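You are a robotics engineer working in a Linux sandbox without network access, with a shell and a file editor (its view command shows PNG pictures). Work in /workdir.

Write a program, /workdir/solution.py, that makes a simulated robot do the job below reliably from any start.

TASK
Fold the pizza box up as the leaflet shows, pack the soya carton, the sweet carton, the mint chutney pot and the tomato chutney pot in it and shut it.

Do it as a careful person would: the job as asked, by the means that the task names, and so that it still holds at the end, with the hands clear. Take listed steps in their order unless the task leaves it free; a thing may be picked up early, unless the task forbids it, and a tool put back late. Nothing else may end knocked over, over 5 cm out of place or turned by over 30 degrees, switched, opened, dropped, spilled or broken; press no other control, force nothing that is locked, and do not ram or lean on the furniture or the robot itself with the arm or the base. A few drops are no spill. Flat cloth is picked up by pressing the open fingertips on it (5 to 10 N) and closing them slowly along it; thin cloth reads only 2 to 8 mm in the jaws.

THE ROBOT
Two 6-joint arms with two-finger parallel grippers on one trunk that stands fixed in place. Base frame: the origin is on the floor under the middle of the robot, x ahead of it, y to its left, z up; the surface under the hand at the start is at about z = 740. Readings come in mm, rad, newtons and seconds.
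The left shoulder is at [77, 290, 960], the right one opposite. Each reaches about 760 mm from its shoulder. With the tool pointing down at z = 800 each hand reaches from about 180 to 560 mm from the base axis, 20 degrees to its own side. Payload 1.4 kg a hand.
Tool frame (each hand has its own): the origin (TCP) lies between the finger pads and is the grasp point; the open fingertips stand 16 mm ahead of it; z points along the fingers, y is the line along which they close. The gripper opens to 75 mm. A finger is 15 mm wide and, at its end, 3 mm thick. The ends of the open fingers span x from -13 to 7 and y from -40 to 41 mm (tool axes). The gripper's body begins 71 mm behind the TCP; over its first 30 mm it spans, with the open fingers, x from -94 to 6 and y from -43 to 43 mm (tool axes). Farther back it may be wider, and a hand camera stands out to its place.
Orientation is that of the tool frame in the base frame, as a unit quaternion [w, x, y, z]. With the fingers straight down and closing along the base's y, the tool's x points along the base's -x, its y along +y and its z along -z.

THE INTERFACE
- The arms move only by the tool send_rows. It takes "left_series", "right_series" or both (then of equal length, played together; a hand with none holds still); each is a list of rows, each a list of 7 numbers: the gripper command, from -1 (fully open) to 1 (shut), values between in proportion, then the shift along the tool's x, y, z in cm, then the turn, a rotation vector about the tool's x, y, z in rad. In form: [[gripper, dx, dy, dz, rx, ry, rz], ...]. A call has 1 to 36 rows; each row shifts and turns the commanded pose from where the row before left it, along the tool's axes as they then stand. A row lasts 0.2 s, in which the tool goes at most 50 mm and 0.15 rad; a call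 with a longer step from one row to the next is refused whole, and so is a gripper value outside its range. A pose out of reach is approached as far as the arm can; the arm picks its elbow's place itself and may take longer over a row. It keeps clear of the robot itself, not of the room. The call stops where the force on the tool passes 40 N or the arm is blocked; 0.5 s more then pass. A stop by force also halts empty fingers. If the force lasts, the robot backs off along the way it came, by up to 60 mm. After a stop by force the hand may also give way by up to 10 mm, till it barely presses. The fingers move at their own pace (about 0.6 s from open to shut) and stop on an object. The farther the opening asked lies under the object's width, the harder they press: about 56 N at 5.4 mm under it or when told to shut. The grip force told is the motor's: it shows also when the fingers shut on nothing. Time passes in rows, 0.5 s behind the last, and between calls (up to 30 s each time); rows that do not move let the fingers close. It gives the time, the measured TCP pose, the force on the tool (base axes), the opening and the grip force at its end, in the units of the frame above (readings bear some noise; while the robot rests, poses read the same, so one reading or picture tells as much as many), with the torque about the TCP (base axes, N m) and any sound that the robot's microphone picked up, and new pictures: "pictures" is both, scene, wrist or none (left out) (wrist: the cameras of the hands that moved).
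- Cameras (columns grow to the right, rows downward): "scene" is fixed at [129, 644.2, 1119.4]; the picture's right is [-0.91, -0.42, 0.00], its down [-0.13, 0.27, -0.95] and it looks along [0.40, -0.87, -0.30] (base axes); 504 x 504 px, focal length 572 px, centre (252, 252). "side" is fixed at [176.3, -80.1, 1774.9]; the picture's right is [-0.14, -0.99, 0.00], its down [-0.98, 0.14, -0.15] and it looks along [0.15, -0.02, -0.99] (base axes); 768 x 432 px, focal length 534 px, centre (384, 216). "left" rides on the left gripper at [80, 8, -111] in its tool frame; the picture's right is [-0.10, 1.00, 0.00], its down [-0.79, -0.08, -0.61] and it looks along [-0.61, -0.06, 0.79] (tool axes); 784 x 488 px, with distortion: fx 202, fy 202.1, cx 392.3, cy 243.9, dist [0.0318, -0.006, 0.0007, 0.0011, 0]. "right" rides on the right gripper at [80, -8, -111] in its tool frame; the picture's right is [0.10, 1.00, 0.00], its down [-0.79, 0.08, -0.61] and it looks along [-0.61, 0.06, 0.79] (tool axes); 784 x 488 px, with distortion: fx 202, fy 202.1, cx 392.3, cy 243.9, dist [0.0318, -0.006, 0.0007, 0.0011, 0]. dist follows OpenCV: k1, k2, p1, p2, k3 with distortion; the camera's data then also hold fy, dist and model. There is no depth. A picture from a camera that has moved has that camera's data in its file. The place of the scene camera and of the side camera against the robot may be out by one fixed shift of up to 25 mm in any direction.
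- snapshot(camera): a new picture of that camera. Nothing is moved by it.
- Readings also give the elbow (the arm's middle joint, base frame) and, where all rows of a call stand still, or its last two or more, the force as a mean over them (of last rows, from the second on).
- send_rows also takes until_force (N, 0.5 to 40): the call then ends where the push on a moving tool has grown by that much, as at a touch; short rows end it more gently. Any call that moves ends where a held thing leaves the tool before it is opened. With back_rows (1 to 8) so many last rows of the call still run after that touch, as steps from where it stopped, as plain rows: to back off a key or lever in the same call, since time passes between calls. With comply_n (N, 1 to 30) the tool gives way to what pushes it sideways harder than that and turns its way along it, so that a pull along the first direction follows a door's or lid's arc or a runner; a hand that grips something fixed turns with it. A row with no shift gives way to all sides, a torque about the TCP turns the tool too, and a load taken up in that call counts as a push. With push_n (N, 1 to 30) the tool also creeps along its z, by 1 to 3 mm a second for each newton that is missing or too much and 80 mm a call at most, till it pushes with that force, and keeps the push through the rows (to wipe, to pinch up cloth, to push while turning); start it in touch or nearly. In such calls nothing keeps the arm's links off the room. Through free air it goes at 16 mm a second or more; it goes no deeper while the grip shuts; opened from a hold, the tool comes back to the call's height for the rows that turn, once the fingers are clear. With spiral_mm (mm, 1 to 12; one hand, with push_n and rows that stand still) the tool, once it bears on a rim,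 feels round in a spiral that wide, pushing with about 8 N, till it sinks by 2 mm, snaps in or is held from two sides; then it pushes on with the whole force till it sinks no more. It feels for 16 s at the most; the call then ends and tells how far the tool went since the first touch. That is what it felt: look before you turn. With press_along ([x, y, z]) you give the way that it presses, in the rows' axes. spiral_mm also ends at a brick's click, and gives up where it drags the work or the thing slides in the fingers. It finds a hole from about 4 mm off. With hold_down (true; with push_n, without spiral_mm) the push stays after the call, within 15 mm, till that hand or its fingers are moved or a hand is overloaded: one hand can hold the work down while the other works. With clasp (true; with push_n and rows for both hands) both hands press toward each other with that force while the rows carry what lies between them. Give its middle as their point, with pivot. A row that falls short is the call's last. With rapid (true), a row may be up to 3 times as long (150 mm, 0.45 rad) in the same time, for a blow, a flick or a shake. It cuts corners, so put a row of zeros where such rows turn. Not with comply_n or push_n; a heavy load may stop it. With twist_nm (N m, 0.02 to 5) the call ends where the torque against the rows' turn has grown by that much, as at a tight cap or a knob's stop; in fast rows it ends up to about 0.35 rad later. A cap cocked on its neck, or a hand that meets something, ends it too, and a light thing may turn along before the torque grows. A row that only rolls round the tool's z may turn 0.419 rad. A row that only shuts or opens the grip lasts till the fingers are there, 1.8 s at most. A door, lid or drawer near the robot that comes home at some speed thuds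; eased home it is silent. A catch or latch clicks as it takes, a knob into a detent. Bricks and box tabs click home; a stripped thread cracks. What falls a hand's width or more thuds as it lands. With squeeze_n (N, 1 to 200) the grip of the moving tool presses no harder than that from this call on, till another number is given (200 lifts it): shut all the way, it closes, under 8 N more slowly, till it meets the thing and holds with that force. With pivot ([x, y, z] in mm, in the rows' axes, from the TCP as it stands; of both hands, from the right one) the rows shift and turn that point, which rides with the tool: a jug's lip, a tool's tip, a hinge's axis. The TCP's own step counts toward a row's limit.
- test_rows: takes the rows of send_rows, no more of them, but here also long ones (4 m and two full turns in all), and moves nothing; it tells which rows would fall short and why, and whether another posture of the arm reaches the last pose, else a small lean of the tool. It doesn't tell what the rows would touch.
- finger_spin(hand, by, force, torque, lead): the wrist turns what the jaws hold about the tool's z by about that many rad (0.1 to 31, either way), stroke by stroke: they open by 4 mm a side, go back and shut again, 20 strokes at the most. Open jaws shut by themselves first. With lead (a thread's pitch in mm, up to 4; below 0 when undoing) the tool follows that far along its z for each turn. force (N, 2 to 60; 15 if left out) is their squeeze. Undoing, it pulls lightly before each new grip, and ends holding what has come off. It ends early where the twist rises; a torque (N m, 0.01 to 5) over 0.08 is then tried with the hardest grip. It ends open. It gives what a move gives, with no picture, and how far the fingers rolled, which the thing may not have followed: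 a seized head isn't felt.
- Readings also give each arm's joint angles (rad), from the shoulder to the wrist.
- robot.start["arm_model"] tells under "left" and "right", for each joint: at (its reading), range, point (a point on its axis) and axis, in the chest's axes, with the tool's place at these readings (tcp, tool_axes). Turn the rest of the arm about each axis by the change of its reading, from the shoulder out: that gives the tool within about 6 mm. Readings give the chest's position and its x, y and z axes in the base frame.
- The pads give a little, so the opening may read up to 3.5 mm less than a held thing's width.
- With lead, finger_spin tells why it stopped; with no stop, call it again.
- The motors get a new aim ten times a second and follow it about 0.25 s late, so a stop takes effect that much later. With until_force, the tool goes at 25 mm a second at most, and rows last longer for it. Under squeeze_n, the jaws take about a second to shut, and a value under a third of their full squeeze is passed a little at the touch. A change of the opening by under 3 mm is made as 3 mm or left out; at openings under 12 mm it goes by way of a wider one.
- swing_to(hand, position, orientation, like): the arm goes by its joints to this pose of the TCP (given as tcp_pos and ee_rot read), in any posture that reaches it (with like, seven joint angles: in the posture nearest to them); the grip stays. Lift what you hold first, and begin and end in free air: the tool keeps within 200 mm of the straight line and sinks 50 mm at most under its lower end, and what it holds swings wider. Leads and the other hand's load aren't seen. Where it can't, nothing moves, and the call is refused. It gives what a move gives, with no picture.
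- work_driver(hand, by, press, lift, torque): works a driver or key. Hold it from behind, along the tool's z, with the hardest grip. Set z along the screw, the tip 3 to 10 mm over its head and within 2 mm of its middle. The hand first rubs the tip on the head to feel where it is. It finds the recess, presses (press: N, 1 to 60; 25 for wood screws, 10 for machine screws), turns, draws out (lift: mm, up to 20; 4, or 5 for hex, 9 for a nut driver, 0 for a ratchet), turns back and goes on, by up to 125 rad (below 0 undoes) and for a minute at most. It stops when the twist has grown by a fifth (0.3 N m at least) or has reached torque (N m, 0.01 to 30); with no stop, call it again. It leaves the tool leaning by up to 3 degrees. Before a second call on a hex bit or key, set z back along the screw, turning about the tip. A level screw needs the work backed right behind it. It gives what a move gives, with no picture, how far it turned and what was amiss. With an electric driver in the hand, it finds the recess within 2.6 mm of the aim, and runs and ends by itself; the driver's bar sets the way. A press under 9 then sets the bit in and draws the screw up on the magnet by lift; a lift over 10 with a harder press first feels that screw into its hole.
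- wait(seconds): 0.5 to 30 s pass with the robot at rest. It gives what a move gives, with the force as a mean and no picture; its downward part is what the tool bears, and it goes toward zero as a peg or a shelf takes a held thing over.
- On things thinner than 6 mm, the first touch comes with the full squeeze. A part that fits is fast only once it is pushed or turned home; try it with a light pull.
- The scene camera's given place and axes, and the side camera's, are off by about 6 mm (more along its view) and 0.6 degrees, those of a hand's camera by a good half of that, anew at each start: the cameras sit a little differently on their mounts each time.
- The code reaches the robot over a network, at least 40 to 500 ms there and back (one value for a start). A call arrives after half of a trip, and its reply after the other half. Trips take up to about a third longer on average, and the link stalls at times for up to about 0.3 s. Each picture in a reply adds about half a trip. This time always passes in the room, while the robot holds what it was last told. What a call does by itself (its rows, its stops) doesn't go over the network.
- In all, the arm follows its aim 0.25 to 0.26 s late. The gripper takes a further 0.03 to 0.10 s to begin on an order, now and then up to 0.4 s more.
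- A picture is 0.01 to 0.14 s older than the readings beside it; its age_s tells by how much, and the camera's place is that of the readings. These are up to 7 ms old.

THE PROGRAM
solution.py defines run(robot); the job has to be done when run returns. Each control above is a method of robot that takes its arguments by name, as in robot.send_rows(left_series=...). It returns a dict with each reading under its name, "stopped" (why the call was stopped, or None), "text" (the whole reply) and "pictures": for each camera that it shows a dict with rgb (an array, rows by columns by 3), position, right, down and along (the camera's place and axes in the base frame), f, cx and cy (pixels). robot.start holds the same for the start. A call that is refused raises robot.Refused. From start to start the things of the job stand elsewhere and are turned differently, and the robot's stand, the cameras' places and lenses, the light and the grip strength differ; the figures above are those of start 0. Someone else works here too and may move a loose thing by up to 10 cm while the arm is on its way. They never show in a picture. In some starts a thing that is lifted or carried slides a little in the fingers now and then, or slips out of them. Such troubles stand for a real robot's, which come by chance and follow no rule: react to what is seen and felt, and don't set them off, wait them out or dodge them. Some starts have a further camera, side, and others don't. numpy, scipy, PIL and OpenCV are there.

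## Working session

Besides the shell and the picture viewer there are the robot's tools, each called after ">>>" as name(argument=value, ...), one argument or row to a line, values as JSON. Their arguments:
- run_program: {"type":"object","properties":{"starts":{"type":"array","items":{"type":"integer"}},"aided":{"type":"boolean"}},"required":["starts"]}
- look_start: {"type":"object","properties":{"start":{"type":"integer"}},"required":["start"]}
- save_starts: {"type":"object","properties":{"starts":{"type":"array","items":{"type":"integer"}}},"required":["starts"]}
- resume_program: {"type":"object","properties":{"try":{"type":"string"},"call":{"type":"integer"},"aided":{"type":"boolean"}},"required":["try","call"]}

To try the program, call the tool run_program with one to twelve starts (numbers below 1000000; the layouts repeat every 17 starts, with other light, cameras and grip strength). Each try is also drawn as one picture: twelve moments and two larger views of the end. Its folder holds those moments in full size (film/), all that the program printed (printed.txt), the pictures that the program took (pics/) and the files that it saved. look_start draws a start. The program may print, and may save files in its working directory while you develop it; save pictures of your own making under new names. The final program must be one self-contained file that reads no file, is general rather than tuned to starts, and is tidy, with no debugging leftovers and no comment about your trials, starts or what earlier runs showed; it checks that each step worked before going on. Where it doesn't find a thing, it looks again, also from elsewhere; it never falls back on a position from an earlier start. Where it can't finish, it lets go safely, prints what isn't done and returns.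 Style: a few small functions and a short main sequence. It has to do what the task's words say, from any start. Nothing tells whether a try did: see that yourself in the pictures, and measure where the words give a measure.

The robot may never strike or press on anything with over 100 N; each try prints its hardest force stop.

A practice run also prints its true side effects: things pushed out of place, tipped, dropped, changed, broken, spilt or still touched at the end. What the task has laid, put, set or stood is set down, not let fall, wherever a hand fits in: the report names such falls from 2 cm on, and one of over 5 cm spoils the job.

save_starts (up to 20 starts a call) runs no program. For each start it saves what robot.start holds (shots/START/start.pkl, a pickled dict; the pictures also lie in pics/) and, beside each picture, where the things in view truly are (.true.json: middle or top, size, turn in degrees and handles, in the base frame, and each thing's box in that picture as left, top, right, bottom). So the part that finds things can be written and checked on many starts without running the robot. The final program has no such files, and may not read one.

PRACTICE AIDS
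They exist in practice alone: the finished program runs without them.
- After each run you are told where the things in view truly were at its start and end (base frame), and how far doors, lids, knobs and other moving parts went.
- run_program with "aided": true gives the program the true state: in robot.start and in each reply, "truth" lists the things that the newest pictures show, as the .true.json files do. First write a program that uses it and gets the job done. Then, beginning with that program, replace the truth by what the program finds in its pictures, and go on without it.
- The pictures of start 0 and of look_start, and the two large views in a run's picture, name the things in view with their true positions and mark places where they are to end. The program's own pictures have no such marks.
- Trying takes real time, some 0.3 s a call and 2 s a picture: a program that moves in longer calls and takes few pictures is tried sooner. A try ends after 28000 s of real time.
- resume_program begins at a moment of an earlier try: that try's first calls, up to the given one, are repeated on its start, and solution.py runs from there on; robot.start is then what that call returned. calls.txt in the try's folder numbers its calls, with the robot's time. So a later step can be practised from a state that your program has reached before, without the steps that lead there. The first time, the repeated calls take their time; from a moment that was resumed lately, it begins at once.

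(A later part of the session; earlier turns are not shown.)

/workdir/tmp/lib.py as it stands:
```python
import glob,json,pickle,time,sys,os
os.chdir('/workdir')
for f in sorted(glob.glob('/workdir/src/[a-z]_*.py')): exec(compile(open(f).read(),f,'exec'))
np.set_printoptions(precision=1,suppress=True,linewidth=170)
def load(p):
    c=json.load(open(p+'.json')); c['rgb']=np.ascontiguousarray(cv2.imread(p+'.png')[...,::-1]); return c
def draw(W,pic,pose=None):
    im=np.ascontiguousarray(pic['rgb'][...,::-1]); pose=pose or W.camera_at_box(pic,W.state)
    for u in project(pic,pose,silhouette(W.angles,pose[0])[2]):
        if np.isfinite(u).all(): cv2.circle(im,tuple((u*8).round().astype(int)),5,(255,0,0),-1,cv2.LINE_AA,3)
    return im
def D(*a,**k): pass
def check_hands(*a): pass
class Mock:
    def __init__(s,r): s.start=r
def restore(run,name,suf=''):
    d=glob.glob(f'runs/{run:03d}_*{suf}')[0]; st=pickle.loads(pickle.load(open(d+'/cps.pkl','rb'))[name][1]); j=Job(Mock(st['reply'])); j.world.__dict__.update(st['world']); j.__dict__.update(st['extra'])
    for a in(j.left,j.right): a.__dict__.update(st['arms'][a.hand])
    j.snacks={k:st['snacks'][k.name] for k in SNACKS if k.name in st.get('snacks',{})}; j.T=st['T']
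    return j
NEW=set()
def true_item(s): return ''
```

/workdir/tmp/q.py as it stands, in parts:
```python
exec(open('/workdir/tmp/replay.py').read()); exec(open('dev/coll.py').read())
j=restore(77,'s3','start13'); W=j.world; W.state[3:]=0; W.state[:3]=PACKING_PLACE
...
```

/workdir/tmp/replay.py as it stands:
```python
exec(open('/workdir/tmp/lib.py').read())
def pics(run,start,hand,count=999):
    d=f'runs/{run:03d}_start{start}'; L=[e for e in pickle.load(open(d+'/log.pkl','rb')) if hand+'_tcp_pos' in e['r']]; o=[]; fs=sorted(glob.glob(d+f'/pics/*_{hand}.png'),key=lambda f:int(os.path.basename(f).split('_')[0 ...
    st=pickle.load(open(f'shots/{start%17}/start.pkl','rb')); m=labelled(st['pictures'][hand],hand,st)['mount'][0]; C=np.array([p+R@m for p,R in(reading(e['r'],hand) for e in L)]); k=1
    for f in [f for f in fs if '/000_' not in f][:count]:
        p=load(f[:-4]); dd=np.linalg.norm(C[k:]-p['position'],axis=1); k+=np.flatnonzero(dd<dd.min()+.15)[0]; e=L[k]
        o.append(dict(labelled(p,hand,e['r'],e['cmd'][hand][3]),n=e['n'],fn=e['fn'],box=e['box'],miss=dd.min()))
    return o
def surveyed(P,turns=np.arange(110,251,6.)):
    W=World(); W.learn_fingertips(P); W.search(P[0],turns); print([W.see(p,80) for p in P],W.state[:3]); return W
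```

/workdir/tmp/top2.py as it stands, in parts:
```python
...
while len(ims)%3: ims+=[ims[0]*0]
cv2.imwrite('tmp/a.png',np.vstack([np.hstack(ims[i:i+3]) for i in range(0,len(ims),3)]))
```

>>> run_program(
  starts=[25,31,15,2,7,10,16],
  aided=true,
)

```text
start 25: the program ran to its end; ended at 986 s after 473 calls; force stops 1, the hardest at 77 N; side effects: checked towel was pushed out of place; checked towel is still touched; picture: runs/082_start25/film.png
truly, at the start (base frame, mm): pizza box middle [426.0, -42.0, 742.0], turned -135.0 degrees; soya carton middle [509.0, 363.0, 764.0], turned -18.0 degrees; pizza box inside top [427.0, -44.0, 743.0], turned -135.0 degrees; sweet carton middle [534.0, 438.0, 760.0], turned -18.0 degrees; mint chutney pot middle [461.0, 218.0, 763.0], turned -19.0 degrees; tomato chutney pot middle [484.0, 289.0, 763.0], turned -18.0 degrees; pizza box right front ear middle [264.0, -39.0, 742.0], turned to 0.0 degrees (shut 90.0, open 0.0); pizza box front wall middle [343.0, 40.0, 742.0], turned to 0.0 degrees (shut 90.0, open 0.0); pizza box wall top middle [323.0, 60.0, 742.0], turned to 0.0 degrees (shut 90.0, open 0.0); pizza box inner wall middle [303.0, 80.0, 742.0], turned to 0.0 degrees (shut 90.0, open 0.0); pizza box right side middle [347.0, -122.0, 741.0], turned to 0.0 degrees (shut 90.0, open 0.0); pizza box left front ear middle [421.0, 119.0, 742.0], turned to 0.0 degrees (shut 90.0, open 0.0); pizza box left side middle [504.0, 37.0, 742.0], turned to -0.0 degrees (shut 90.0, open 0.0); pizza box right back ear middle [429.0, -203.0, 742.0], turned to 0.1 degrees (shut 90.0, open 0.0); pizza box back wall middle [508.0, -125.0, 742.0], turned to 0.1 degrees (shut 90.0, open 0.0);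 pizza box left back ear middle [587.0, -45.0, 742.0], turned to 0.0 degrees (shut 90.0, open 0.0)
truly, at the end (base frame, mm): pizza box middle [267.0, -91.0, 751.0], turned -173.0 degrees; soya carton middle [509.0, 363.0, 764.0], turned -18.0 degrees; pizza box inside top [268.0, -93.0, 753.0], turned -173.0 degrees; sweet carton middle [534.0, 438.0, 760.0], turned -18.0 degrees; mint chutney pot middle [461.0, 218.0, 763.0], turned -19.0 degrees; tomato chutney pot middle [484.0, 289.0, 763.0], turned -18.0 degrees; pizza box left lid wing middle [395.0, -308.0, 743.0], turned to -1.4 degrees (shut 90.0, open 0.0); towel middle [428.0, -436.0, 754.0], its own corners [[495.0, -515.0, 743.0], [434.0, -541.0, 742.0], [337.0, -464.0, 741.0], [506.0, -358.0, 741.0]], 25% lying open; pizza box lid flap middle [306.0, -423.0, 748.0], turned to -0.6 degrees (shut 90.0, open 0.0); pizza box lid middle [294.0, -317.0, 747.0], turned to 12.0 degrees (shut 90.0, open 0.0); pizza box left back ear middle [337.0, -170.0, 780.0], turned to 89.1 degrees (shut 90.0, open 0.0); pizza box back wall middle [281.0, -207.0, 752.0], turned to -15.6 degrees (shut 90.0, open 0.0); pizza box right lid wing middle [194.0, -332.0, 751.0], turned to 0.4 degrees (shut 90.0, open 0.0); pizza box right back ear middle [220.0, -189.0, 785.0], turned to 78.7 degrees (shut 90.0, open 0.0); pizza box left side middle [354.0, -79.0, 773.0], turned to 89.4 degrees (shut 90.0, open 0.0); pizza box right side middle [182.0, -100.0, 779.0], turned to 88.8 degrees (shut 90.0, open 0.0)
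truly, parts that move: pizza box right front ear turns from 90 (shut) to 0 (open) degrees: 0 at the start, -20.5 to 168.3 on the way, 89.6 at the end; pizza box front wall turns from 90 (shut) to 0 (open) degrees: 0 at the start, 0 to 91.3 on the way, 89.5 at the end; pizza box wall top turns from 90 (shut) to 0 (open) degrees: 0 at the start, 0 to 81.9 on the way, 81.9 at the end; pizza box inner wall turns from 90 (shut) to 0 (open) degrees: 0 at the start, 0 to 119.9 on the way, 97.2 at the end; pizza box right side turns from 90 (shut) to 0 (open) degrees: 0 at the start, 0 to 144 on the way, 88.8 at the end; pizza box left front ear turns from 90 (shut) to 0 (open) degrees: 0 at the start, -14.6 to 171.4 on the way, 89.6 at the end; pizza box left side turns from 90 (shut) to 0 (open) degrees: -0 at the start, -0 to 141.8 on the way, 89.4 at the end; pizza box right back ear turns from 90 (shut) to 0 (open) degrees: 0.1 at the start, -20.5 to 154.7 on the way, 78.7 at the end

start 31: the program ran to its end; ended at 714 s after 327 calls; force stops 0; side effects: checked towel was pushed out of place; snack box front is still touched; snack box inner is still touched; picture: runs/082_start31/film.png
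truly, at the start (base frame, mm): pizza box middle [427.0, -91.0, 742.0], turned -151.0 degrees; soya carton middle [456.0, 227.0, 764.0], turned -108.0 degrees; pizza box inside top [427.0, -92.0, 743.0], turned -151.0 degrees; sweet carton middle [531.0, 202.0, 760.0], turned -108.0 degrees; mint chutney pot middle [310.0, 276.0, 763.0], turned -108.0 degrees; tomato chutney pot middle [382.0, 252.0, 763.0], turned -108.0 degrees; pizza box right front ear middle [272.0, -43.0, 742.0], turned to 0.0 degrees (shut 90.0, open 0.0); pizza box right side middle [329.0, -146.0, 742.0], turned to 0.1 degrees (shut 90.0, open 0.0); pizza box front wall middle [369.0, 11.0, 742.0], turned to -0.0 degrees (shut 90.0, open 0.0); pizza box wall top middle [355.0, 36.0, 742.0], turned to 0.0 degrees (shut 90.0, open 0.0); pizza box inner wall middle [342.0, 60.0, 742.0], turned to 0.0 degrees (shut 90.0, open 0.0); snack board middle [420.0, 239.0, 744.0], turned -108.0 degrees; pizza box right back ear middle [386.0, -247.0, 742.0], turned to -0.0 degrees (shut 90.0, open 0.0); pizza box left front ear middle [466.0, 66.0, 742.0], turned to -0.0 degrees (shut 90.0, open 0.0); pizza box left side middle [524.0, -36.0, 742.0], turned to -0.0 degrees (shut 90.0, open 0.0); pizza box back wall middle [484.0, -192.0, 742.0], turned to 0.6 degrees (shut 90.0, open 0.0)
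truly, at the end (base frame, mm): pizza box middle [397.0, -178.0, 742.0], turned -175.0 degrees; soya carton middle [456.0, 227.0, 764.0], turned -108.0 degrees; pizza box inside top [397.0, -179.0, 744.0], turned -175.0 degrees; sweet carton middle [531.0, 202.0, 760.0], turned -108.0 degrees; mint chutney pot middle [310.0, 276.0, 763.0], turned -108.0 degrees; tomato chutney pot middle [382.0, 252.0, 763.0], turned -108.0 degrees; pizza box right front ear middle [333.0, -94.0, 766.0], turned to 89.6 degrees (shut 90.0, open 0.0); pizza box front wall middle [389.0, -86.0, 767.0], turned to 90.0 degrees (shut 90.0, open 0.0); pizza box inner wall middle [390.0, -93.0, 769.0], turned to 110.0 degrees (shut 90.0, open 0.0); pizza box wall top middle [390.0, -89.0, 793.0], turned to 70.1 degrees (shut 90.0, open 0.0); pizza box right back ear middle [346.0, -278.0, 767.0], turned to 74.5 degrees (shut 90.0, open 0.0); pizza box right side middle [311.0, -185.0, 767.0], turned to 90.6 degrees (shut 90.0, open 0.0); pizza box left front ear middle [447.0, -85.0, 767.0], turned to 89.6 degrees (shut 90.0, open 0.0); pizza box back wall middle [407.0, -294.0, 743.0], turned to -0.3 degrees (shut 90.0, open 0.0); pizza box left back ear middle [464.0, -257.0, 768.0], turned to 96.4 degrees (shut 90.0, open 0.0); pizza box left side middle [484.0, -170.0, 767.0], turned to 88.3 degrees (shut 90.0, open 0.0)
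truly, parts that move: pizza box right front ear turns from 90 (shut) to 0 (open) degrees: 0 at the start, -18.2 to 166.3 on the way, 89.6 at the end; pizza box right side turns from 90 (shut) to 0 (open) degrees: 0.1 at the start, 0.1 to 143.1 on the way, 90.6 at the end; pizza box front wall turns from 90 (shut) to 0 (open) degrees: -0 at the start, -0 to 91 on the way, 90 at the end; pizza box wall top turns from 90 (shut) to 0 (open) degrees: 0 at the start, 0 to 98.3 on the way, 70.1 at the end; pizza box inner wall turns from 90 (shut) to 0 (open) degrees: 0 at the start, 0 to 110.8 on the way, 110 at the end; pizza box right back ear turns from 90 (shut) to 0 (open) degrees: -0 at the start, -18.2 to 143.9 on the way, 74.5 at the end; pizza box left front ear turns from 90 (shut) to 0 (open) degrees: -0 at the start, -15.4 to 161.6 on the way, 89.6 at the end; pizza box left side turns from 90 (shut) to 0 (open) degrees: -0 at the start, -0 to 142.1 on the way, 88.3 at the end

start 15: the program ran to its end; ended at 631 s after 282 calls; force stops 0; side effects: checked towel was pushed out of place; snack box inner is still touched; snack box right side is still touched; picture: runs/082_start15/film.png
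truly, at the start (base frame, mm): pizza box middle [478.0, -81.0, 742.0], turned -168.0 degrees; soya carton middle [466.0, 235.0, 764.0], turned -86.0 degrees; pizza box inside top [479.0, -83.0, 743.0], turned -168.0 degrees; sweet carton middle [545.0, 240.0, 760.0], turned -86.0 degrees; mint chutney pot middle [314.0, 224.0, 763.0], turned -86.0 degrees; tomato chutney pot middle [389.0, 229.0, 763.0], turned -86.0 degrees; snack board middle [429.0, 232.0, 744.0], turned -86.0 degrees; pizza box right side middle [369.0, -104.0, 742.0], turned to 0.1 degrees (shut 90.0, open 0.0); pizza box right front ear middle [345.0, 11.0, 742.0], turned to 0.0 degrees (shut 90.0, open 0.0); pizza box right back ear middle [393.0, -218.0, 742.0], turned to -0.0 degrees (shut 90.0, open 0.0); pizza box inner wall middle [443.0, 88.0, 742.0], turned to -0.0 degrees (shut 90.0, open 0.0); pizza box front wall middle [454.0, 33.0, 742.0], turned to -0.0 degrees (shut 90.0, open 0.0); pizza box wall top middle [448.0, 61.0, 742.0], turned to -0.0 degrees (shut 90.0, open 0.0); pizza box back wall middle [503.0, -195.0, 742.0], turned to 0.1 degrees (shut 90.0, open 0.0); pizza box right lid wing middle [427.0, -328.0, 742.0], turned to -0.0 degrees (shut 90.0, open 0.0); pizza box left side middle [588.0, -58.0, 742.0], turned to -0.0 degrees (shut 90.0, open 0.0)
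truly, at the end (base frame, mm): pizza box middle [404.0, -184.0, 741.0], turned -176.0 degrees; soya carton middle [466.0, 235.0, 764.0], turned -86.0 degrees; pizza box inside top [405.0, -185.0, 743.0], turned -176.0 degrees; sweet carton middle [545.0, 240.0, 760.0], turned -86.0 degrees; mint chutney pot middle [314.0, 224.0, 763.0], turned -86.0 degrees; tomato chutney pot middle [389.0, 229.0, 763.0], turned -86.0 degrees; pizza box right front ear middle [341.0, -104.0, 766.0], turned to 98.5 degrees (shut 90.0, open 0.0); pizza box right side middle [319.0, -190.0, 767.0], turned to 91.2 degrees (shut 90.0, open 0.0); pizza box right back ear middle [339.0, -302.0, 766.0], turned to 26.8 degrees (shut 90.0, open 0.0); pizza box wall top middle [398.0, -96.0, 792.0], turned to 82.3 degrees (shut 90.0, open 0.0); pizza box inner wall middle [400.0, -124.0, 791.0], turned to 11.4 degrees (shut 90.0, open 0.0); pizza box front wall middle [398.0, -93.0, 767.0], turned to 90.5 degrees (shut 90.0, open 0.0); pizza box back wall middle [413.0, -300.0, 741.0], turned to 0.0 degrees (shut 90.0, open 0.0); pizza box left front ear middle [457.0, -100.0, 767.0], turned to 106.8 degrees (shut 90.0, open 0.0); pizza box left back ear middle [470.0, -263.0, 767.0], turned to 98.9 degrees (shut 90.0, open 0.0); pizza box right lid wing middle [320.0, -422.0, 742.0], turned to 0.1 degrees (shut 90.0, open 0.0)
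truly, parts that move: pizza box right side turns from 90 (shut) to 0 (open) degrees: 0.1 at the start, 0.1 to 138.7 on the way, 91.2 at the end; pizza box right front ear turns from 90 (shut) to 0 (open) degrees: 0 at the start, -7.9 to 172 on the way, 98.5 at the end; pizza box right back ear turns from 90 (shut) to 0 (open) degrees: -0 at the start, -7.9 to 26.9 on the way, 26.8 at the end; pizza box inner wall turns from 90 (shut) to 0 (open) degrees: -0 at the start, -0 to 13.8 on the way, 11.4 at the end; pizza box front wall turns from 90 (shut) to 0 (open) degrees: -0 at the start, -0 to 91.3 on the way, 90.5 at the end; pizza box wall top turns from 90 (shut) to 0 (open) degrees: -0 at the start, -0 to 82.3 on the way, 82.3 at the end; pizza box back wall turns from 90 (shut) to 0 (open) degrees: 0.1 at the start, -0.3 to 1.6 on the way, 0 at the end; pizza box right lid wing turns from 90 (shut) to 0 (open) degrees: -0 at the start, -0 to 0.1 on the way, 0.1 at the end

start 2: the program ran to its end; ended at 877 s after 439 calls; force stops 0; side effects: none; picture: runs/082_start2/film.png
truly, at the start (base frame, mm): pizza box middle [366.0, 5.0, 741.0], turned 162.0 degrees; soya carton middle [419.0, 304.0, 764.0], turned -80.0 degrees; pizza box inside top [366.0, 3.0, 743.0], turned 162.0 degrees; sweet carton middle [497.0, 318.0, 760.0], turned -80.0 degrees; mint chutney pot middle [268.0, 277.0, 763.0], turned -80.0 degrees; tomato chutney pot middle [342.0, 290.0, 763.0], turned -80.0 degrees; pizza box right side middle [260.0, 39.0, 741.0], turned to 0.0 degrees (shut 90.0, open 0.0); pizza box right back ear middle [224.0, -71.0, 741.0], turned to 0.0 degrees (shut 90.0, open 0.0); pizza box back wall middle [330.0, -106.0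, 741.0], turned to -0.0 degrees (shut 90.0, open 0.0); snack board middle [382.0, 297.0, 744.0], turned -80.0 degrees; pizza box right front ear middle [296.0, 151.0, 741.0], turned to -0.0 degrees (shut 90.0, open 0.0); pizza box front wall middle [402.0, 116.0, 741.0], turned to -0.0 degrees (shut 90.0, open 0.0); pizza box right lid wing middle [198.0, -184.0, 741.0], turned to 0.0 degrees (shut 90.0, open 0.0); pizza box wall top middle [411.0, 143.0, 741.0], turned to -0.0 degrees (shut 90.0, open 0.0); pizza box left side middle [472.0, -30.0, 741.0], turned to 0.0 degrees (shut 90.0, open 0.0); pizza box lid middle [296.0, -212.0, 741.0], turned to 0.0 degrees (shut 90.0, open 0.0)
truly, at the end (base frame, mm): pizza box middle [368.0, -99.0, 742.0], turned -175.0 degrees; soya carton middle [419.0, 304.0, 764.0], turned -80.0 degrees; pizza box inside top [368.0, -101.0, 743.0], turned -175.0 degrees; sweet carton middle [497.0, 318.0, 760.0], turned -80.0 degrees; mint chutney pot middle [268.0, 277.0, 763.0], turned -80.0 degrees; tomato chutney pot middle [342.0, 290.0, 763.0], turned -80.0 degrees; pizza box right lid wing middle [289.0, -339.0, 742.0], turned to 0.0 degrees (shut 90.0, open 0.0); pizza box lid flap middle [400.0, -433.0, 742.0], turned to 0.2 degrees (shut 90.0, open 0.0); pizza box lid middle [390.0, -326.0, 742.0], turned to -0.1 degrees (shut 90.0, open 0.0); snack board middle [382.0, 297.0, 744.0], turned -80.0 degrees; pizza box right back ear middle [317.0, -198.0, 767.0], turned to 77.9 degrees (shut 90.0, open 0.0); pizza box back wall middle [379.0, -215.0, 742.0], turned to 0.1 degrees (shut 90.0, open 0.0); pizza box left lid wing middle [491.0, -320.0, 742.0], turned to 0.2 degrees (shut 90.0, open 0.0); pizza box left back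 ear middle [435.0, -178.0, 767.0], turned to 95.7 degrees (shut 90.0, open 0.0); pizza box right side middle [281.0, -107.0, 767.0], turned to 88.3 degrees (shut 90.0, open 0.0); pizza box left side middle [455.0, -91.0, 767.0], turned to 88.3 degrees (shut 90.0, open 0.0)
truly, parts that move: pizza box right side turns from 90 (shut) to 0 (open) degrees: 0 at the start, 0 to 139.4 on the way, 88.3 at the end; pizza box right back ear turns from 90 (shut) to 0 (open) degrees: 0 at the start, -9.3 to 147.2 on the way, 77.9 at the end; pizza box back wall turns from 90 (shut) to 0 (open) degrees: -0 at the start, -1 to 1.1 on the way, 0.1 at the end; pizza box right front ear turns from 90 (shut) to 0 (open) degrees: -0 at the start, -9.3 to 161.4 on the way, 89.6 at the end; pizza box front wall turns from 90 (shut) to 0 (open) degrees: -0 at the start, -0.1 to 91.1 on the way, 89.6 at the end; pizza box right lid wing turns from 90 (shut) to 0 (open) degrees: 0 at the start, 0 to 0 on the way, 0 at the end; pizza box wall top turns from 90 (shut) to 0 (open) degrees: -0 at the start, -0 to 97.7 on the way, 70 at the end; pizza box left side turns from 90 (shut) to 0 (open) degrees: 0 at the start, 0 to 142 on the way, 88.3 at the end

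start 7: the program ran to its end; ended at 1586 s after 714 calls; force stops 0; side effects: none; picture: runs/082_start7/film.png
truly, at the start (base frame, mm): pizza box middle [480.0, -217.0, 741.0], turned 163.0 degrees; soya carton middle [484.0, 93.0, 764.0], turned -85.0 degrees; pizza box inside top [479.0, -219.0, 743.0], turned 163.0 degrees; sweet carton middle [563.0, 100.0, 760.0], turned -85.0 degrees; mint chutney pot middle [332.0, 79.0, 763.0], turned -85.0 degrees; tomato chutney pot middle [406.0, 85.0, 763.0], turned -85.0 degrees; pizza box right side middle [373.0, -185.0, 741.0], turned to 0.0 degrees (shut 90.0, open 0.0); pizza box right back ear middle [339.0, -296.0, 741.0], turned to 0.0 degrees (shut 90.0, open 0.0); pizza box right front ear middle [407.0, -72.0, 741.0], turned to -0.0 degrees (shut 90.0, open 0.0); pizza box back wall middle [446.0, -329.0, 741.0], turned to -0.0 degrees (shut 90.0, open 0.0); pizza box front wall middle [513.0, -105.0, 741.0], turned to -0.0 degrees (shut 90.0, open 0.0); pizza box wall top middle [522.0, -78.0, 741.0], turned to -0.0 degrees (shut 90.0, open 0.0); pizza box right lid wing middle [315.0, -409.0, 741.0], turned to 0.0 degrees (shut 90.0, open 0.0); pizza box inner wall middle [530.0, -51.0, 741.0], turned to 0.0 degrees (shut 90.0, open 0.0); pizza box left side middle [586.0, -249.0, 741.0], turned to 0.0 degrees (shut 90.0, open 0.0); pizza box lid middle [414.0, -436.0, 741.0], turned to 0.0 degrees (shut 90.0, open 0.0)
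truly, at the end (base frame, mm): pizza box middle [365.0, -83.0, 741.0], turned 179.0 degrees; soya carton middle [487.0, 85.0, 764.0], turned -85.0 degrees; pizza box inside top [365.0, -84.0, 743.0], turned 179.0 degrees; sweet carton middle [563.0, 100.0, 760.0], turned -85.0 degrees; mint chutney pot middle [332.0, 79.0, 763.0], turned -85.0 degrees; tomato chutney pot middle [406.0, 86.0, 763.0], turned -85.0 degrees; pizza box lid flap middle [362.0, -341.0, 887.0], turned to 88.0 degrees (shut 90.0, open 0.0); pizza box lid middle [362.0, -287.0, 816.0], turned to 16.9 degrees (shut 90.0, open 0.0); pizza box left lid wing middle [448.0, -279.0, 833.0], turned to 79.4 degrees (shut 90.0, open 0.0); pizza box wall top middle [366.0, 6.0, 792.0], turned to 81.6 degrees (shut 90.0, open 0.0); pizza box left front ear middle [423.0, 5.0, 766.0], turned to 89.6 degrees (shut 90.0, open 0.0); pizza box right lid wing middle [280.0, -276.0, 833.0], turned to 87.5 degrees (shut 90.0, open 0.0); pizza box inner wall middle [366.0, 2.0, 768.0], turned to 97.5 degrees (shut 90.0, open 0.0); pizza box front wall middle [366.0, 9.0, 767.0], turned to 89.5 degrees (shut 90.0, open 0.0); pizza box right front ear middle [308.0, 6.0, 767.0], turned to 89.9 degrees (shut 90.0, open 0.0); snack board middle [446.0, 89.0, 744.0], turned -85.0 degrees
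truly, parts that move: pizza box right side turns from 90 (shut) to 0 (open) degrees: 0 at the start, 0 to 139.9 on the way, 88.7 at the end; pizza box right back ear turns from 90 (shut) to 0 (open) degrees: 0 at the start, -10.7 to 147.6 on the way, 80.3 at the end; pizza box right front ear turns from 90 (shut) to 0 (open) degrees: -0 at the start, -10.8 to 168.9 on the way, 89.9 at the end; pizza box back wall turns from 90 (shut) to 0 (open) degrees: -0 at the start, -0.3 to 24.3 on the way, 22.6 at the end; pizza box front wall turns from 90 (shut) to 0 (open) degrees: -0 at the start, -0 to 91 on the way, 89.5 at the end; pizza box wall top turns from 90 (shut) to 0 (open) degrees: -0 at the start, -0.1 to 98.5 on the way, 81.6 at the end; pizza box right lid wing turns from 90 (shut) to 0 (open) degrees: 0 at the start, 0 to 157.2 on the way, 87.5 at the end; pizza box inner wall turns from 90 (shut) to 0 (open) degrees: 0 at the start, 0 to 109.4 on the way, 97.5 at the end

start 10: the program ran to its end; ended at 604 s after 292 calls; force stops 0; side effects: none; picture: runs/082_start10/film.png
truly, at the start (base frame, mm): pizza box middle [432.0, -262.0, 741.0], turned 174.0 degrees; soya carton middle [418.0, 85.0, 764.0], turned -94.0 degrees; pizza box inside top [432.0, -264.0, 743.0], turned 174.0 degrees; sweet carton middle [497.0, 80.0, 760.0], turned -94.0 degrees; mint chutney pot middle [266.0, 95.0, 763.0], turned -94.0 degrees; tomato chutney pot middle [341.0, 90.0, 763.0], turned -94.0 degrees; pizza box right side middle [321.0, -251.0, 741.0], turned to 0.0 degrees (shut 90.0, open 0.0); snack board middle [380.0, 88.0, 744.0], turned -94.0 degrees; pizza box right front ear middle [334.0, -134.0, 741.0], turned to -0.0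 degrees (shut 90.0, open 0.0); pizza box front wall middle [445.0, -146.0, 741.0], turned to -0.0 degrees (shut 90.0, open 0.0); pizza box right back ear middle [309.0, -366.0, 741.0], turned to 0.0 degrees (shut 90.0, open 0.0); pizza box wall top middle [448.0, -118.0, 741.0], turned to -0.0 degrees (shut 90.0, open 0.0); pizza box inner wall middle [451.0, -90.0, 741.0], turned to 0.0 degrees (shut 90.0, open 0.0); pizza box back wall middle [420.0, -379.0, 741.0], turned to -0.0 degrees (shut 90.0, open 0.0); pizza box left side middle [543.0, -274.0, 741.0], turned to 0.0 degrees (shut 90.0, open 0.0); pizza box left front ear middle [556.0, -157.0, 741.0], turned to -0.0 degrees (shut 90.0, open 0.0)
truly, at the end (base frame, mm): pizza box middle [380.0, -189.0, 742.0], turned -173.0 degrees; soya carton middle [418.0, 85.0, 764.0], turned -94.0 degrees; pizza box inside top [381.0, -190.0, 743.0], turned -173.0 degrees; sweet carton middle [497.0, 80.0, 760.0], turned -94.0 degrees; mint chutney pot middle [266.0, 95.0, 763.0], turned -94.0 degrees; tomato chutney pot middle [341.0, 90.0, 763.0], turned -94.0 degrees; pizza box left side middle [470.0, -177.0, 766.0], turned to 82.2 degrees (shut 90.0, open 0.0); pizza box left back ear middle [453.0, -264.0, 770.0], turned to 99.6 degrees (shut 90.0, open 0.0); pizza box right side middle [290.0, -200.0, 766.0], turned to 80.1 degrees (shut 90.0, open 0.0); pizza box right front ear middle [308.0, -114.0, 771.0], turned to 99.9 degrees (shut 90.0, open 0.0); pizza box right back ear middle [323.0, -305.0, 769.0], turned to 43.8 degrees (shut 90.0, open 0.0); pizza box back wall middle [395.0, -304.0, 741.0], turned to -0.0 degrees (shut 90.0, open 0.0); pizza box left front ear middle [442.0, -66.0, 768.0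], turned to 27.4 degrees (shut 90.0, open 0.0); pizza box front wall middle [366.0, -73.0, 742.0], turned to 0.0 degrees (shut 90.0, open 0.0); pizza box wall top middle [362.0, -45.0, 742.0], turned to -0.0 degrees (shut 90.0, open 0.0); pizza box inner wall middle [359.0, -17.0, 742.0], turned to 0.0 degrees (shut 90.0, open 0.0)
truly, parts that move: pizza box right side turns from 90 (shut) to 0 (open) degrees: 0 at the start, 0 to 140.3 on the way, 80.1 at the end; pizza box right front ear turns from 90 (shut) to 0 (open) degrees: -0 at the start, -10.8 to 172 on the way, 99.9 at the end; pizza box front wall turns from 90 (shut) to 0 (open) degrees: -0 at the start, -0.1 to 0.5 on the way, 0 at the end; pizza box right back ear turns from 90 (shut) to 0 (open) degrees: 0 at the start, -10.8 to 44.2 on the way, 43.8 at the end; pizza box wall top turns from 90 (shut) to 0 (open) degrees: -0 at the start, -0 to -0 on the way, -0 at the end; pizza box inner wall turns from 90 (shut) to 0 (open) degrees: 0 at the start, 0 to 0 on the way, 0 at the end; pizza box back wall turns from 90 (shut) to 0 (open) degrees: -0 at the start, -0.9 to 0.3 on the way, -0 at the end; pizza box left side turns from 90 (shut) to 0 (open) degrees: 0 at the start, 0 to 141.3 on the way, 82.2 at the end

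start 16: the program ran to its end; ended at 691 s after 378 calls; force stops 0; side effects: none; picture: runs/082_start16/film.png
truly, at the start (base frame, mm): pizza box middle [329.0, -75.0, 741.0], turned -177.0 degrees; soya carton middle [413.0, 296.0, 764.0], turned 156.0 degrees; pizza box inside top [330.0, -77.0, 743.0], turned -177.0 degrees; sweet carton middle [381.0, 224.0, 760.0], turned 156.0 degrees; mint chutney pot middle [476.0, 436.0, 763.0], turned 156.0 degrees; tomato chutney pot middle [445.0, 367.0, 763.0], turned 156.0 degrees; pizza box front wall middle [324.0, 42.0, 741.0], turned to -0.0 degrees (shut 90.0, open 0.0); pizza box right front ear middle [213.0, 37.0, 741.0], turned to -0.0 degrees (shut 90.0, open 0.0); pizza box wall top middle [323.0, 70.0, 741.0], turned to -0.0 degrees (shut 90.0, open 0.0); pizza box inner wall middle [322.0, 98.0, 741.0], turned to 0.0 degrees (shut 90.0, open 0.0); pizza box right side middle [218.0, -80.0, 741.0], turned to 0.0 degrees (shut 90.0, open 0.0); pizza box left front ear middle [436.0, 47.0, 741.0], turned to -0.0 degrees (shut 90.0, open 0.0); pizza box left side middle [441.0, -70.0, 741.0], turned to 0.0 degrees (shut 90.0, open 0.0); pizza box back wall middle [335.0, -192.0, 741.0], turned to -0.0 degrees (shut 90.0, open 0.0); pizza box right back ear middle [223.0, -196.0, 741.0], turned to 0.0 degrees (shut 90.0, open 0.0); pizza box left back ear middle [446.0, -186.0, 741.0], turned to 0.0 degrees (shut 90.0, open 0.0)
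truly, at the end (base frame, mm): pizza box middle [289.0, -169.0, 742.0], turned 177.0 degrees; soya carton middle [413.0, 296.0, 764.0], turned 156.0 degrees; pizza box inside top [288.0, -170.0, 743.0], turned 177.0 degrees; sweet carton middle [381.0, 224.0, 760.0], turned 156.0 degrees; mint chutney pot middle [476.0, 436.0, 763.0], turned 156.0 degrees; tomato chutney pot middle [445.0, 367.0, 763.0], turned 156.0 degrees; pizza box left side middle [400.0, -175.0, 742.0], turned to 0.0 degrees (shut 90.0, open 0.0); pizza box back wall middle [282.0, -285.0, 742.0], turned to -0.0 degrees (shut 90.0, open 0.0); pizza box left back ear middle [393.0, -291.0, 742.0], turned to 0.0 degrees (shut 90.0, open 0.0); pizza box right side middle [177.0, -162.0, 742.0], turned to -0.0 degrees (shut 90.0, open 0.0); pizza box front wall middle [295.0, -52.0, 742.0], turned to -0.0 degrees (shut 90.0, open 0.0); pizza box left front ear middle [407.0, -58.0, 742.0], turned to 0.1 degrees (shut 90.0, open 0.0); pizza box right back ear middle [171.0, -278.0, 742.0], turned to 0.0 degrees (shut 90.0, open 0.0); pizza box wall top middle [297.0, -24.0, 742.0], turned to -0.0 degrees (shut 90.0, open 0.0); pizza box lid middle [275.0, -396.0, 741.0], turned to 0.0 degrees (shut 90.0, open 0.0); pizza box inner wall middle [299.0, 4.0, 742.0], turned to 0.0 degrees (shut 90.0, open 0.0)
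truly, parts that move: pizza box front wall turns from 90 (shut) to 0 (open) degrees: -0 at the start, -0 to -0 on the way, -0 at the end; pizza box right front ear turns from 90 (shut) to 0 (open) degrees: -0 at the start, -0 to -0 on the way, 0 at the end; pizza box wall top turns from 90 (shut) to 0 (open) degrees: -0 at the start, -0 to -0 on the way, -0 at the end; pizza box inner wall turns from 90 (shut) to 0 (open) degrees: 0 at the start, 0 to 0 on the way, 0 at the end; pizza box right side turns from 90 (shut) to 0 (open) degrees: 0 at the start, 0 to 0 on the way, -0 at the end; pizza box left front ear turns from 90 (shut) to 0 (open) degrees: -0 at the start, -0 to 0.6 on the way, 0.1 at the end; pizza box left side turns from 90 (shut) to 0 (open) degrees: 0 at the start, 0 to 0 on the way, 0 at the end; pizza box back wall turns from 90 (shut) to 0 (open) degrees: -0 at the start, -0 to -0 on the way, -0 at the end
```

```bash
cd /workdir; for d in runs/082*; do echo "${d#runs/}: $(grep -E '===|MISHAP|EXC|##' $d/printed.txt | sed -E 's/=== ([0-9]).* t=([0-9]+).*/=\1/' | cut -c1-100 | tr '\n' '|')"; done
```

```text
082_start10: 32 =0|32 =1|120 =2|137 MISHAP the side is not in the jaws  side-=66 box(394,-187,1,187,0)|152 MISHAP the side is not in the jaws  box(401,-187,1,185,0)|172 MISHAP the side is not in the jaws |292 MISHAP a front ear does not stay turned in |EXC Stuck('a front ear does not stay turned in') ['experiment:1715', 'persist:1611', 'turn_ears:1521|
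082_start15: 38 =0|40 =1|129 =2|224 =3|259 =4|282 MISHAP the inner wall does not go down  fe+=98 inner=11 top=82 fe-=107|EXC Stuck('the inner wall does not go down') ['experiment:1715', 'persist:1611', 'lock_front:1543', |
082_start16: 89 MISHAP the box does not slide |189 MISHAP the box does not slide |287 MISHAP the box does not slide |378 MISHAP the box does not slide |EXC Stuck('the box does not slide') ['experiment:1715', 'persist:1611', 'find_things:1476', 'place_b|
082_start2: 99 MISHAP the box does not slide |133 =0|156 =1|244 =2|346 =3|386 =4|439 MISHAP the tabs do not click home  top=70|EXC Stuck('the tabs do not click home') ['experiment:1715', 'persist:1611', 'lock_front:1553']|
082_start25: 49 =0|49 =1|159 =2|251 MISHAP a front ear does not stay turned in |285 MISHAP a front ear does not stay turned in |313 =3|346 =4|  ## 379 heard : click, click|384 =5|  ## stopped 402 row 5 (right hand): the held thing left the tool; the commanded pose is now the|  ## stopped 414 row 4 (right hand): the held thing left the tool; the commanded pose is now the|420 MISHAP the left hand fell short  flap=2 w-=1 box(358,-87,1,179,0)|  ## stopped 456 row 4 (right hand): the held thing left the tool; the commanded pose is now the|  ## stopped 468 row 5 (right hand): the held thing left the tool; the commanded pose is now the|  ## stopped 470 row 4 (right hand): the force on the tool passed its limit at 77 N (the reading|470 MISHAP the right hand stopped in row 4 (right hand): the force on the tool passed its limit at 7|EXC Stopped('the left hand fell short') ['experiment:1715', 'persist:1616', 'clear_hands:1603', 'wit|
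082_start31: 32 =0|34 =1|140 =2|238 =3|278 =4|  ## 326 right hand out of reach, approached as far as the arm can : row 6 (row 6: the arm would mee|327 MISHAP the right hand fell short |EXC Stopped('the right hand fell short') ['experiment:1715', 'persist:1611', 'lock_front:1547', 'wit|
082_start7: 33 =0|33 =1|101 MISHAP the right hand fell short  side+=56 box(398,-217,0,184,0)|130 =2|221 =3|255 =4|  ## 308 heard : click, click|315 =5|448 =6|465 =7|518 MISHAP the soya carton could not be packed |  ## hands 4 left [ 407.3 -105.2  911.7]|  ## hands 2 left [ 400.4 -121.9  915.6]|  ## hands 1 left [ 392.  -103.5  919. ]|586 MISHAP the soya carton could not be packed |  ## hands 3 left [404.6  -6.9 911.5]|  ## hands 1 left [398.3 -15.8 915.6]|  ## hands 3 left [402.4  -9.  910.1]|650 MISHAP the soya carton could not be packed |714 MISHAP the soya carton could not be packed |EXC Stuck('the soya carton could not be packed') ['experiment:1715', 'persist:1611', 'pack_snacks:15|
```

```bash
cd /workdir; S=start7 W=120 X='shove|under|down|roll|hands' ./sm 82 | cut -c1-5200
```

```text
082_start7
11 towel None 228 [698.0, -414.0, 763] @480,-217,163|18 L|33 ==0 t110|33 ==1 t110|34 L|47 edge 27 55 9 s-=38|61 peak 72/-1 85/-1 89/-1 103/3 129/4 134/3 134/3 135/4 135/4 140/3 12 s-=142 be-=-14 fe-=-14|65 L s-:82 s-=82 be-=-2 fe-=-2|77 edge 1 46 0|87 edge 27 43 0 s+=7|101 MISHAP the right hand fell short s+=56 @398,-217,184|108 L s+:57 near11|109 L|125 peak 87/0 106/2 121/1 136/0 141/-1 143/-1 143/-1 144/-1 9 s+=140 be+=-11 fe+=-11|129 L s+:81 s+=80 be+=-1 fe+=-0|130 ==2 t326|139 L @374,-194,188|153 ear [2 1 0] s-=87 be-=172 @366,-195,188|167 ear [-6 1 0] s+=87 be+=148 s-=82 be-=95 @363,-197,188|174 L be+:73 be-:94 s+=80 be+=77|194 ear [2 -1 -3] s-=87 fe-=161 @359,-197,188|214 ear [-3 -1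 -2] s+=87 fe+=169 s-=82 fe-=88 @361,-198,188|221 L fe+:70 fe-:89 s+=81 fe+=92|221 ==3 t545|228 L @387,-227,184|255 L front:41 top:3 inner:4 s+=81 front=42 top=1 inner=1 near15|255 ==4 t624|266 L @393,-179,185|289 jam [58 -82 17] 20 31 top=93 inner=68 s-=90|292 jam [58 -82 17] 19 39 top=87 inner=75|296 pinch [57 -87 8] 8 51 front=90 top=71 inner=109| ## 308 heard : click, click|310 press 22 [62 -87 23] [-1 1 24] s+=89 fe+=91 top=90 inner=89 fe-=91 @381,-101,186|315 L front:85 top:88 inner:90 s+:90 fe+:90 s-:88 fe-:90 fe+=90 fe-=90|324 L s-=91 @371,-98,183|337 edge 27 54 8 w-=46 near14|354 peak 75/-4 83/-3 86/-3 94/1 105/1 117/2 129/1 140/2 152/1 152/1 156/1 8 w-=158|358 L wing-:89 w-=89|375 edge 27 50 8 w+=41 near10|389 peak 69/0 83/0 89/0 98/3 109/3 122/1 139/0 158/-1 5 w+=155 near14|393 L wing+:84 w+=82|408 peak 94/4 115/3 132/1 147/0 160/0 3 w+=157|412 L wing+:89 w+=88|432 edge 27 56 9 flap=45 w-=80|443 peak 83/0 94/3 109/3 121/2 135/2 153/1 164/1 3 flap=162|447 L flap:88 flap=88|448 ==6 t1022|458 lifted 2 top=82 w+=88 inner=98 lid=26 flap=70 @370,-100,181|465 L back:74 lid:11 be+=81 w+=88 lid=18|465 ==7 t1070|466 measure soya [494 93 776 94] 0.51 T(484,93,780,95 t0)|469 grasp 51 12|473 L|473 measure soya None 0.13 T(482,92,780,96 t0)|474 measure soya [492 92 776 95] 0.54 T(482,92,780,96 t0)|482 grasp 51 11|486 L|486 measure soya None 0.07 T(481,92,780,96 t0)|487 measure soya [491 92 776 95] 0.48 T(481,92,780,96 t0)|491 grasp 51 7|495 L|495 measure soya None 0.13 T(480,92,780,96 t0)|496 measure soya [490 92 776 95] 0.50 T(480,92,780,96 t0)|499 grasp 51 11|503 blind 36 [392 -380 176]|504 L|504 measure soya None 0.13 T(479,92,780,96 t0)|505 measure soya [488 91 775 95] 0.52 T(479,92,780,96 t0)|514 grasp 51 10|518 L|518 measure soya None 0.08 T(478,92,780,96 t0)|518 MISHAP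 the soya carton could not be packed|525 blind 12 [400 12 156] back=24|526 L back=23 flap=88 @365,-83,179|527 measure soya [488 86 776 95] 0.61 T(478,92,780,96 t0)|538 grasp 51 10|542 L|542 measure soya None 0.07 T(476,92,780,96 t0)|543 measure soya [487 85 775 95] 0.57 T(476,92,780,96 t0)|546 grasp 51 6|550 blind 41 [368 -112 179] near2|551 L near1|551 measure soya None 0.10 T(475,92,780,96 t0)|552 measure soya [485 85 775 95] 0.64 T(475,92,780,96 t0)|561 grasp 51 11|565 L|565 measure soya None 0.08 T(475,92,780,96 t0)|566 measure soya [485 85 775 95] 0.68 T(475,92,780,96 t0)|569 grasp 51 10|573 L|573 measure soya None 0.09 T(468,93,780,96 t0)|574 measure soya [508 80 775 93] 0.73 T(498,87,780,94 t0)|575 measure soya [508 80 775 93] 0.60 T(498,87,780,94 t0)|582 grasp 51 6|586 L|586 measure soya None 0.08 T(499,87,780,94 t0)|586 MISHAP the soya carton could not be packed|593 L|594 measure soya [509 81 775 93] 0.61 T(499,87,780,94 t0)|597 grasp 51 13|601 L near1|601 measure soya None 0.03 T(496,87,780,94 t0)|602 measure soya [506 85 774 93] 0.44 T(496,87,780,94 t0) near3|605 grasp 51 8|609 L|609 measure soya None 0.11 T(494,86,780,94 t0)|610 measure soya [505 80 775 93] 0.58 T(494,86,780,94 t0)|617 grasp 51 11|621 L|621 measure soya None 0.03 T(491,86,780,94 t0)|622 measure soya [500 84 774 93] 0.42 T(491,86,780,94 t0)|633 grasp 51 7|637 L|637 measure soya None 0.13 T(490,86,780,94 t0)|638 measure soya [501 79 775 93] 0.61 T(490,86,780,94 t0)|646 grasp 51 6|650 L|650 measure soya None 0.03 T(489,86,780,95 t0)|650 MISHAP the soya carton could not be packed|657 L|658 measure soya [500 80 776 93] 0.57 T(489,86,780,95 t0)|669 grasp 51 9|673 L|673 measure soya None 0.04 T(491,86,780,94 t0)|674 measure soya [501 85 775 93] 0.43 T(491,86,780,94 t0)|677 grasp 51 6|681 L|681 measure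 soya None 0.13 T(489,86,780,94 t0)|682 measure soya [499 79 775 93] 0.50 T(489,86,780,94 t0)|688 grasp 51 7|692 L|692 measure soya None 0.05 T(489,86,780,94 t0)|693 measure soya [499 84 775 93] 0.45 T(489,86,780,94 t0)|696 grasp 51 10|700 L|700 measure soya None 0.12 T(488,85,780,95 t0)|701 measure soya [498 79 775 93] 0.53 T(488,85,780,95 t0)|710 grasp 51 10|714 L|714 measure soya None 0.05 T(487,85,780,95 t0)|714 MISHAP the soya carton could not be packed|EXC Stuck('the soya carton could not be packed') ['experiment:1715', 'persist:1611', 'pack_snacks:1581', 'pack_snack:140|714 end t=1586|
```

```bash
cd /workdir && for s in 10 15 25 31 2; do S=start$s W=90 ./sm 82 2 3 | cut -c1-1100; done; grep -h towel runs/082*/printed.txt | cut -c1-90 | tr '\n' '|'
```

```text
082_start10
120 ==2 t256|129 L @388,-187,187|137 MISHAP the s is not in the jaws s-=66 @394,-187,187|144 L be-:-1|152 MISHAP the s is not in the jaws @401,-187,185|159 L be-:0|172 MISHAP the s is not in the jaws|179 L be-:-1 @404,-186,185|191 L s-=82 @386,-188,187|216 ear [18 22 -2] s-=87 be-=172 @359,-192,189|234 ear [0 -9 -1] s+=87 be+=44 s-=82 be-=100 @353,-196,186|241 L be+:66 be-:99 s+=80|251 L @384,-187,187|268 ear [0 -1 -2] s-=87 fe-=27 @379,-187,188|285 ear [-17 -4 -1] s+=87 fe+=172 s-=82 @380,-189,187|292 L fe+:66 fe-:27 s+=80 fe+=100|292 MISHAP a fe does not stay turned in|EXC Stuck('a fe does not stay turned in') ['experiment:1715', 'persist:1611', 'turn_ears:1|292 end t=604|

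082_start15
129 ==2 t305|136 L @396,-169,188|151 ear [14 8 -0] s-=87 be-=172 @375,-173,189|169 ear [-9 -1 -0] s+=87 be+=27 s-=81 be-=99 @373,-174,188|176 L be+:60 be-:97 s+=77|185 L @392,-171,188|198 ear [4 -0 -3] s-=87 fe-=141 @390,-171,187|217 ear [-17 -0 1] s+=86 fe+=172 s-=81 fe-=57 @396,-171,187|224 L fe+:96 fe-:60 s+=77 fe+=98|224 ==3 t521|

082_start25
159 ==2 t346|170 L @383,-158,190|188 ear [-1 0 0] s-=88 be-=169|205 ear [-7 2 1] s+=87 s-=81 be+=155 be-=91|212 L be+:68 be-:91 s+=83 be+=80|227 ear [0 1 1] fe-=171 s-=87 @380,-159,190|244 ear [-0 -0 -1] fe+=168 s+=86 fe-=90 s-=81 @385,-158,189|251 L fe+:41 fe-:93 fe+=90 s+=83|251 MISHAP a fe does not stay turned in|258 L|278 ear [-4 2 0] fe+=161 s+=87 @381,-159,189|285 L fe+:42 fe+=92 s+=83|285 MISHAP a fe does not stay turned in|292 L|306 ear [1 0 1] fe+=163 s+=87 @376,-160,189|313 L fe+:45 fe+=93 s+=83|313 ==3 t671|

082_start31
140 ==2 t316|154 L @387,-164,189|170 ear [5 0 -2] s-=87 be-=172 @376,-164,189|186 ear [-6 1 -1] fe+=-2 s+=88 be+=144 s-=82 be-=97 @371,-166,189|193 L be+:72 be-:95 s+=84 be+=75|202 L fe+=-3 @384,-166,188|216 ear [0 -0 1] fe-=162 s-=87 @374,-167,188|231 ear [-4 -0 -0] fe+=166 s+=87 fe-=84 s-=82 @377,-166,188|238 L fe+:76 fe-:87 fe+=91 s+=84|238 ==3 t547|

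082_start2
244 ==2 t508|256 L @374,-170,188|276 ear [7 1 0] s-=87 be-=172 @361,-170,188|298 ear [-5 0 -0] s+=87 be+=147 s-=81 be-=96|305 L be+:69 be-:97 s+=78 be+=78 @363,-169,188|321 ear [3 -0 0] s-=87 fe-=152|339 ear [-8 2 5] s+=87 fe+=161 s-=81 fe-=79 @359,-170,188|346 L fe+:94 fe-:82 s+=78 fe+=88|346 ==3 t712|
11 towel None 0 [648.0, -414.0, 763.0]  box(432,-262,0,174,0)|32 === 1 put the towel back t=101 |11 towel [ 701.3 -254.1  760. ] 1659 [698.0, -264.0, 763.0]  box(478,-81,1,192,0)|39 towel None 18 [622.0, -304.0, 758.0] |40 === 1 put the towel back t=124 |11 towel [ 640.3 -212.1  760. ] 2340 [648.0, -214.0, 763.0]  box(329,-75,0,183,0)|14 towel [ 648.6 -198.1  760. ] 2456 [648.0, -214.0, 763.0]  box(366,5,0,162,0)|134 towel [ 681. -216.  760.] 1002 [648.0, -214.0, 763.0] |147 towel grip 6.8 25 |150 towel there 6.7 |155 towel None 0 [619.0, -209.0, 758.0] |156 === 1 put the towel back t=354 |11 towel None 139 [751.0, -218.0, 762.0]  box(426,-42,1,225,0)|49 === 1 put the towel back t=140 |11 towel [ 710.  -251.3  760. ] 1137 [698.0, -264.0, 763.0]  box(427,-91,1,209,0)|33 towel None 0 [597.0, -384.0, 762.0] |34 === 1 put the towel back t=112 |11 towel None 228 [698.0, -414.0, 763.0]  box(480,-217,0,163,0)|33 === 1 put the towel back t=110 |
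```

```bash
cd /workdir && cat > tmp/show.py <<'E'
# show.py cols scale run:start:hand:call ...
exec(open('/workdir/tmp/replay.py').read())
cols,k=int(sys.argv[1]),float(sys.argv[2]); I=[]; C={}
for a in sys.argv[3:]:
    run,s,h,n=a.split(':'); h={'r':'right','l':'left'}[h]; key=(int(run),int(s),h)
    if key not in C: C[key]=pics(*key)
    p=min(C[key],key=lambda p:abs(p['n']-int(n))); im=cv2.resize(p['rgb'][:,100:684,::-1],None,fx=k,fy=k,interpolation=cv2.INTER_AREA); cv2.putText(im,f"{s}:{p['n']}",(4,16),0,.55,(0,255,255),1); I.append(im)
while len(I)%cols: I.append(I[0]*0)
cv2.imwrite('tmp/a.png',np.vstack([np.hstack(I[i:i+cols]) for i in range(0,len(I),cols)]))
E
python3 tmp/show.py 3 .8 82:25:r:11 82:31:r:33 82:2:r:155 82:25:r:251 82:10:r:292 82:7:l:465
```

```text
(no output)
```

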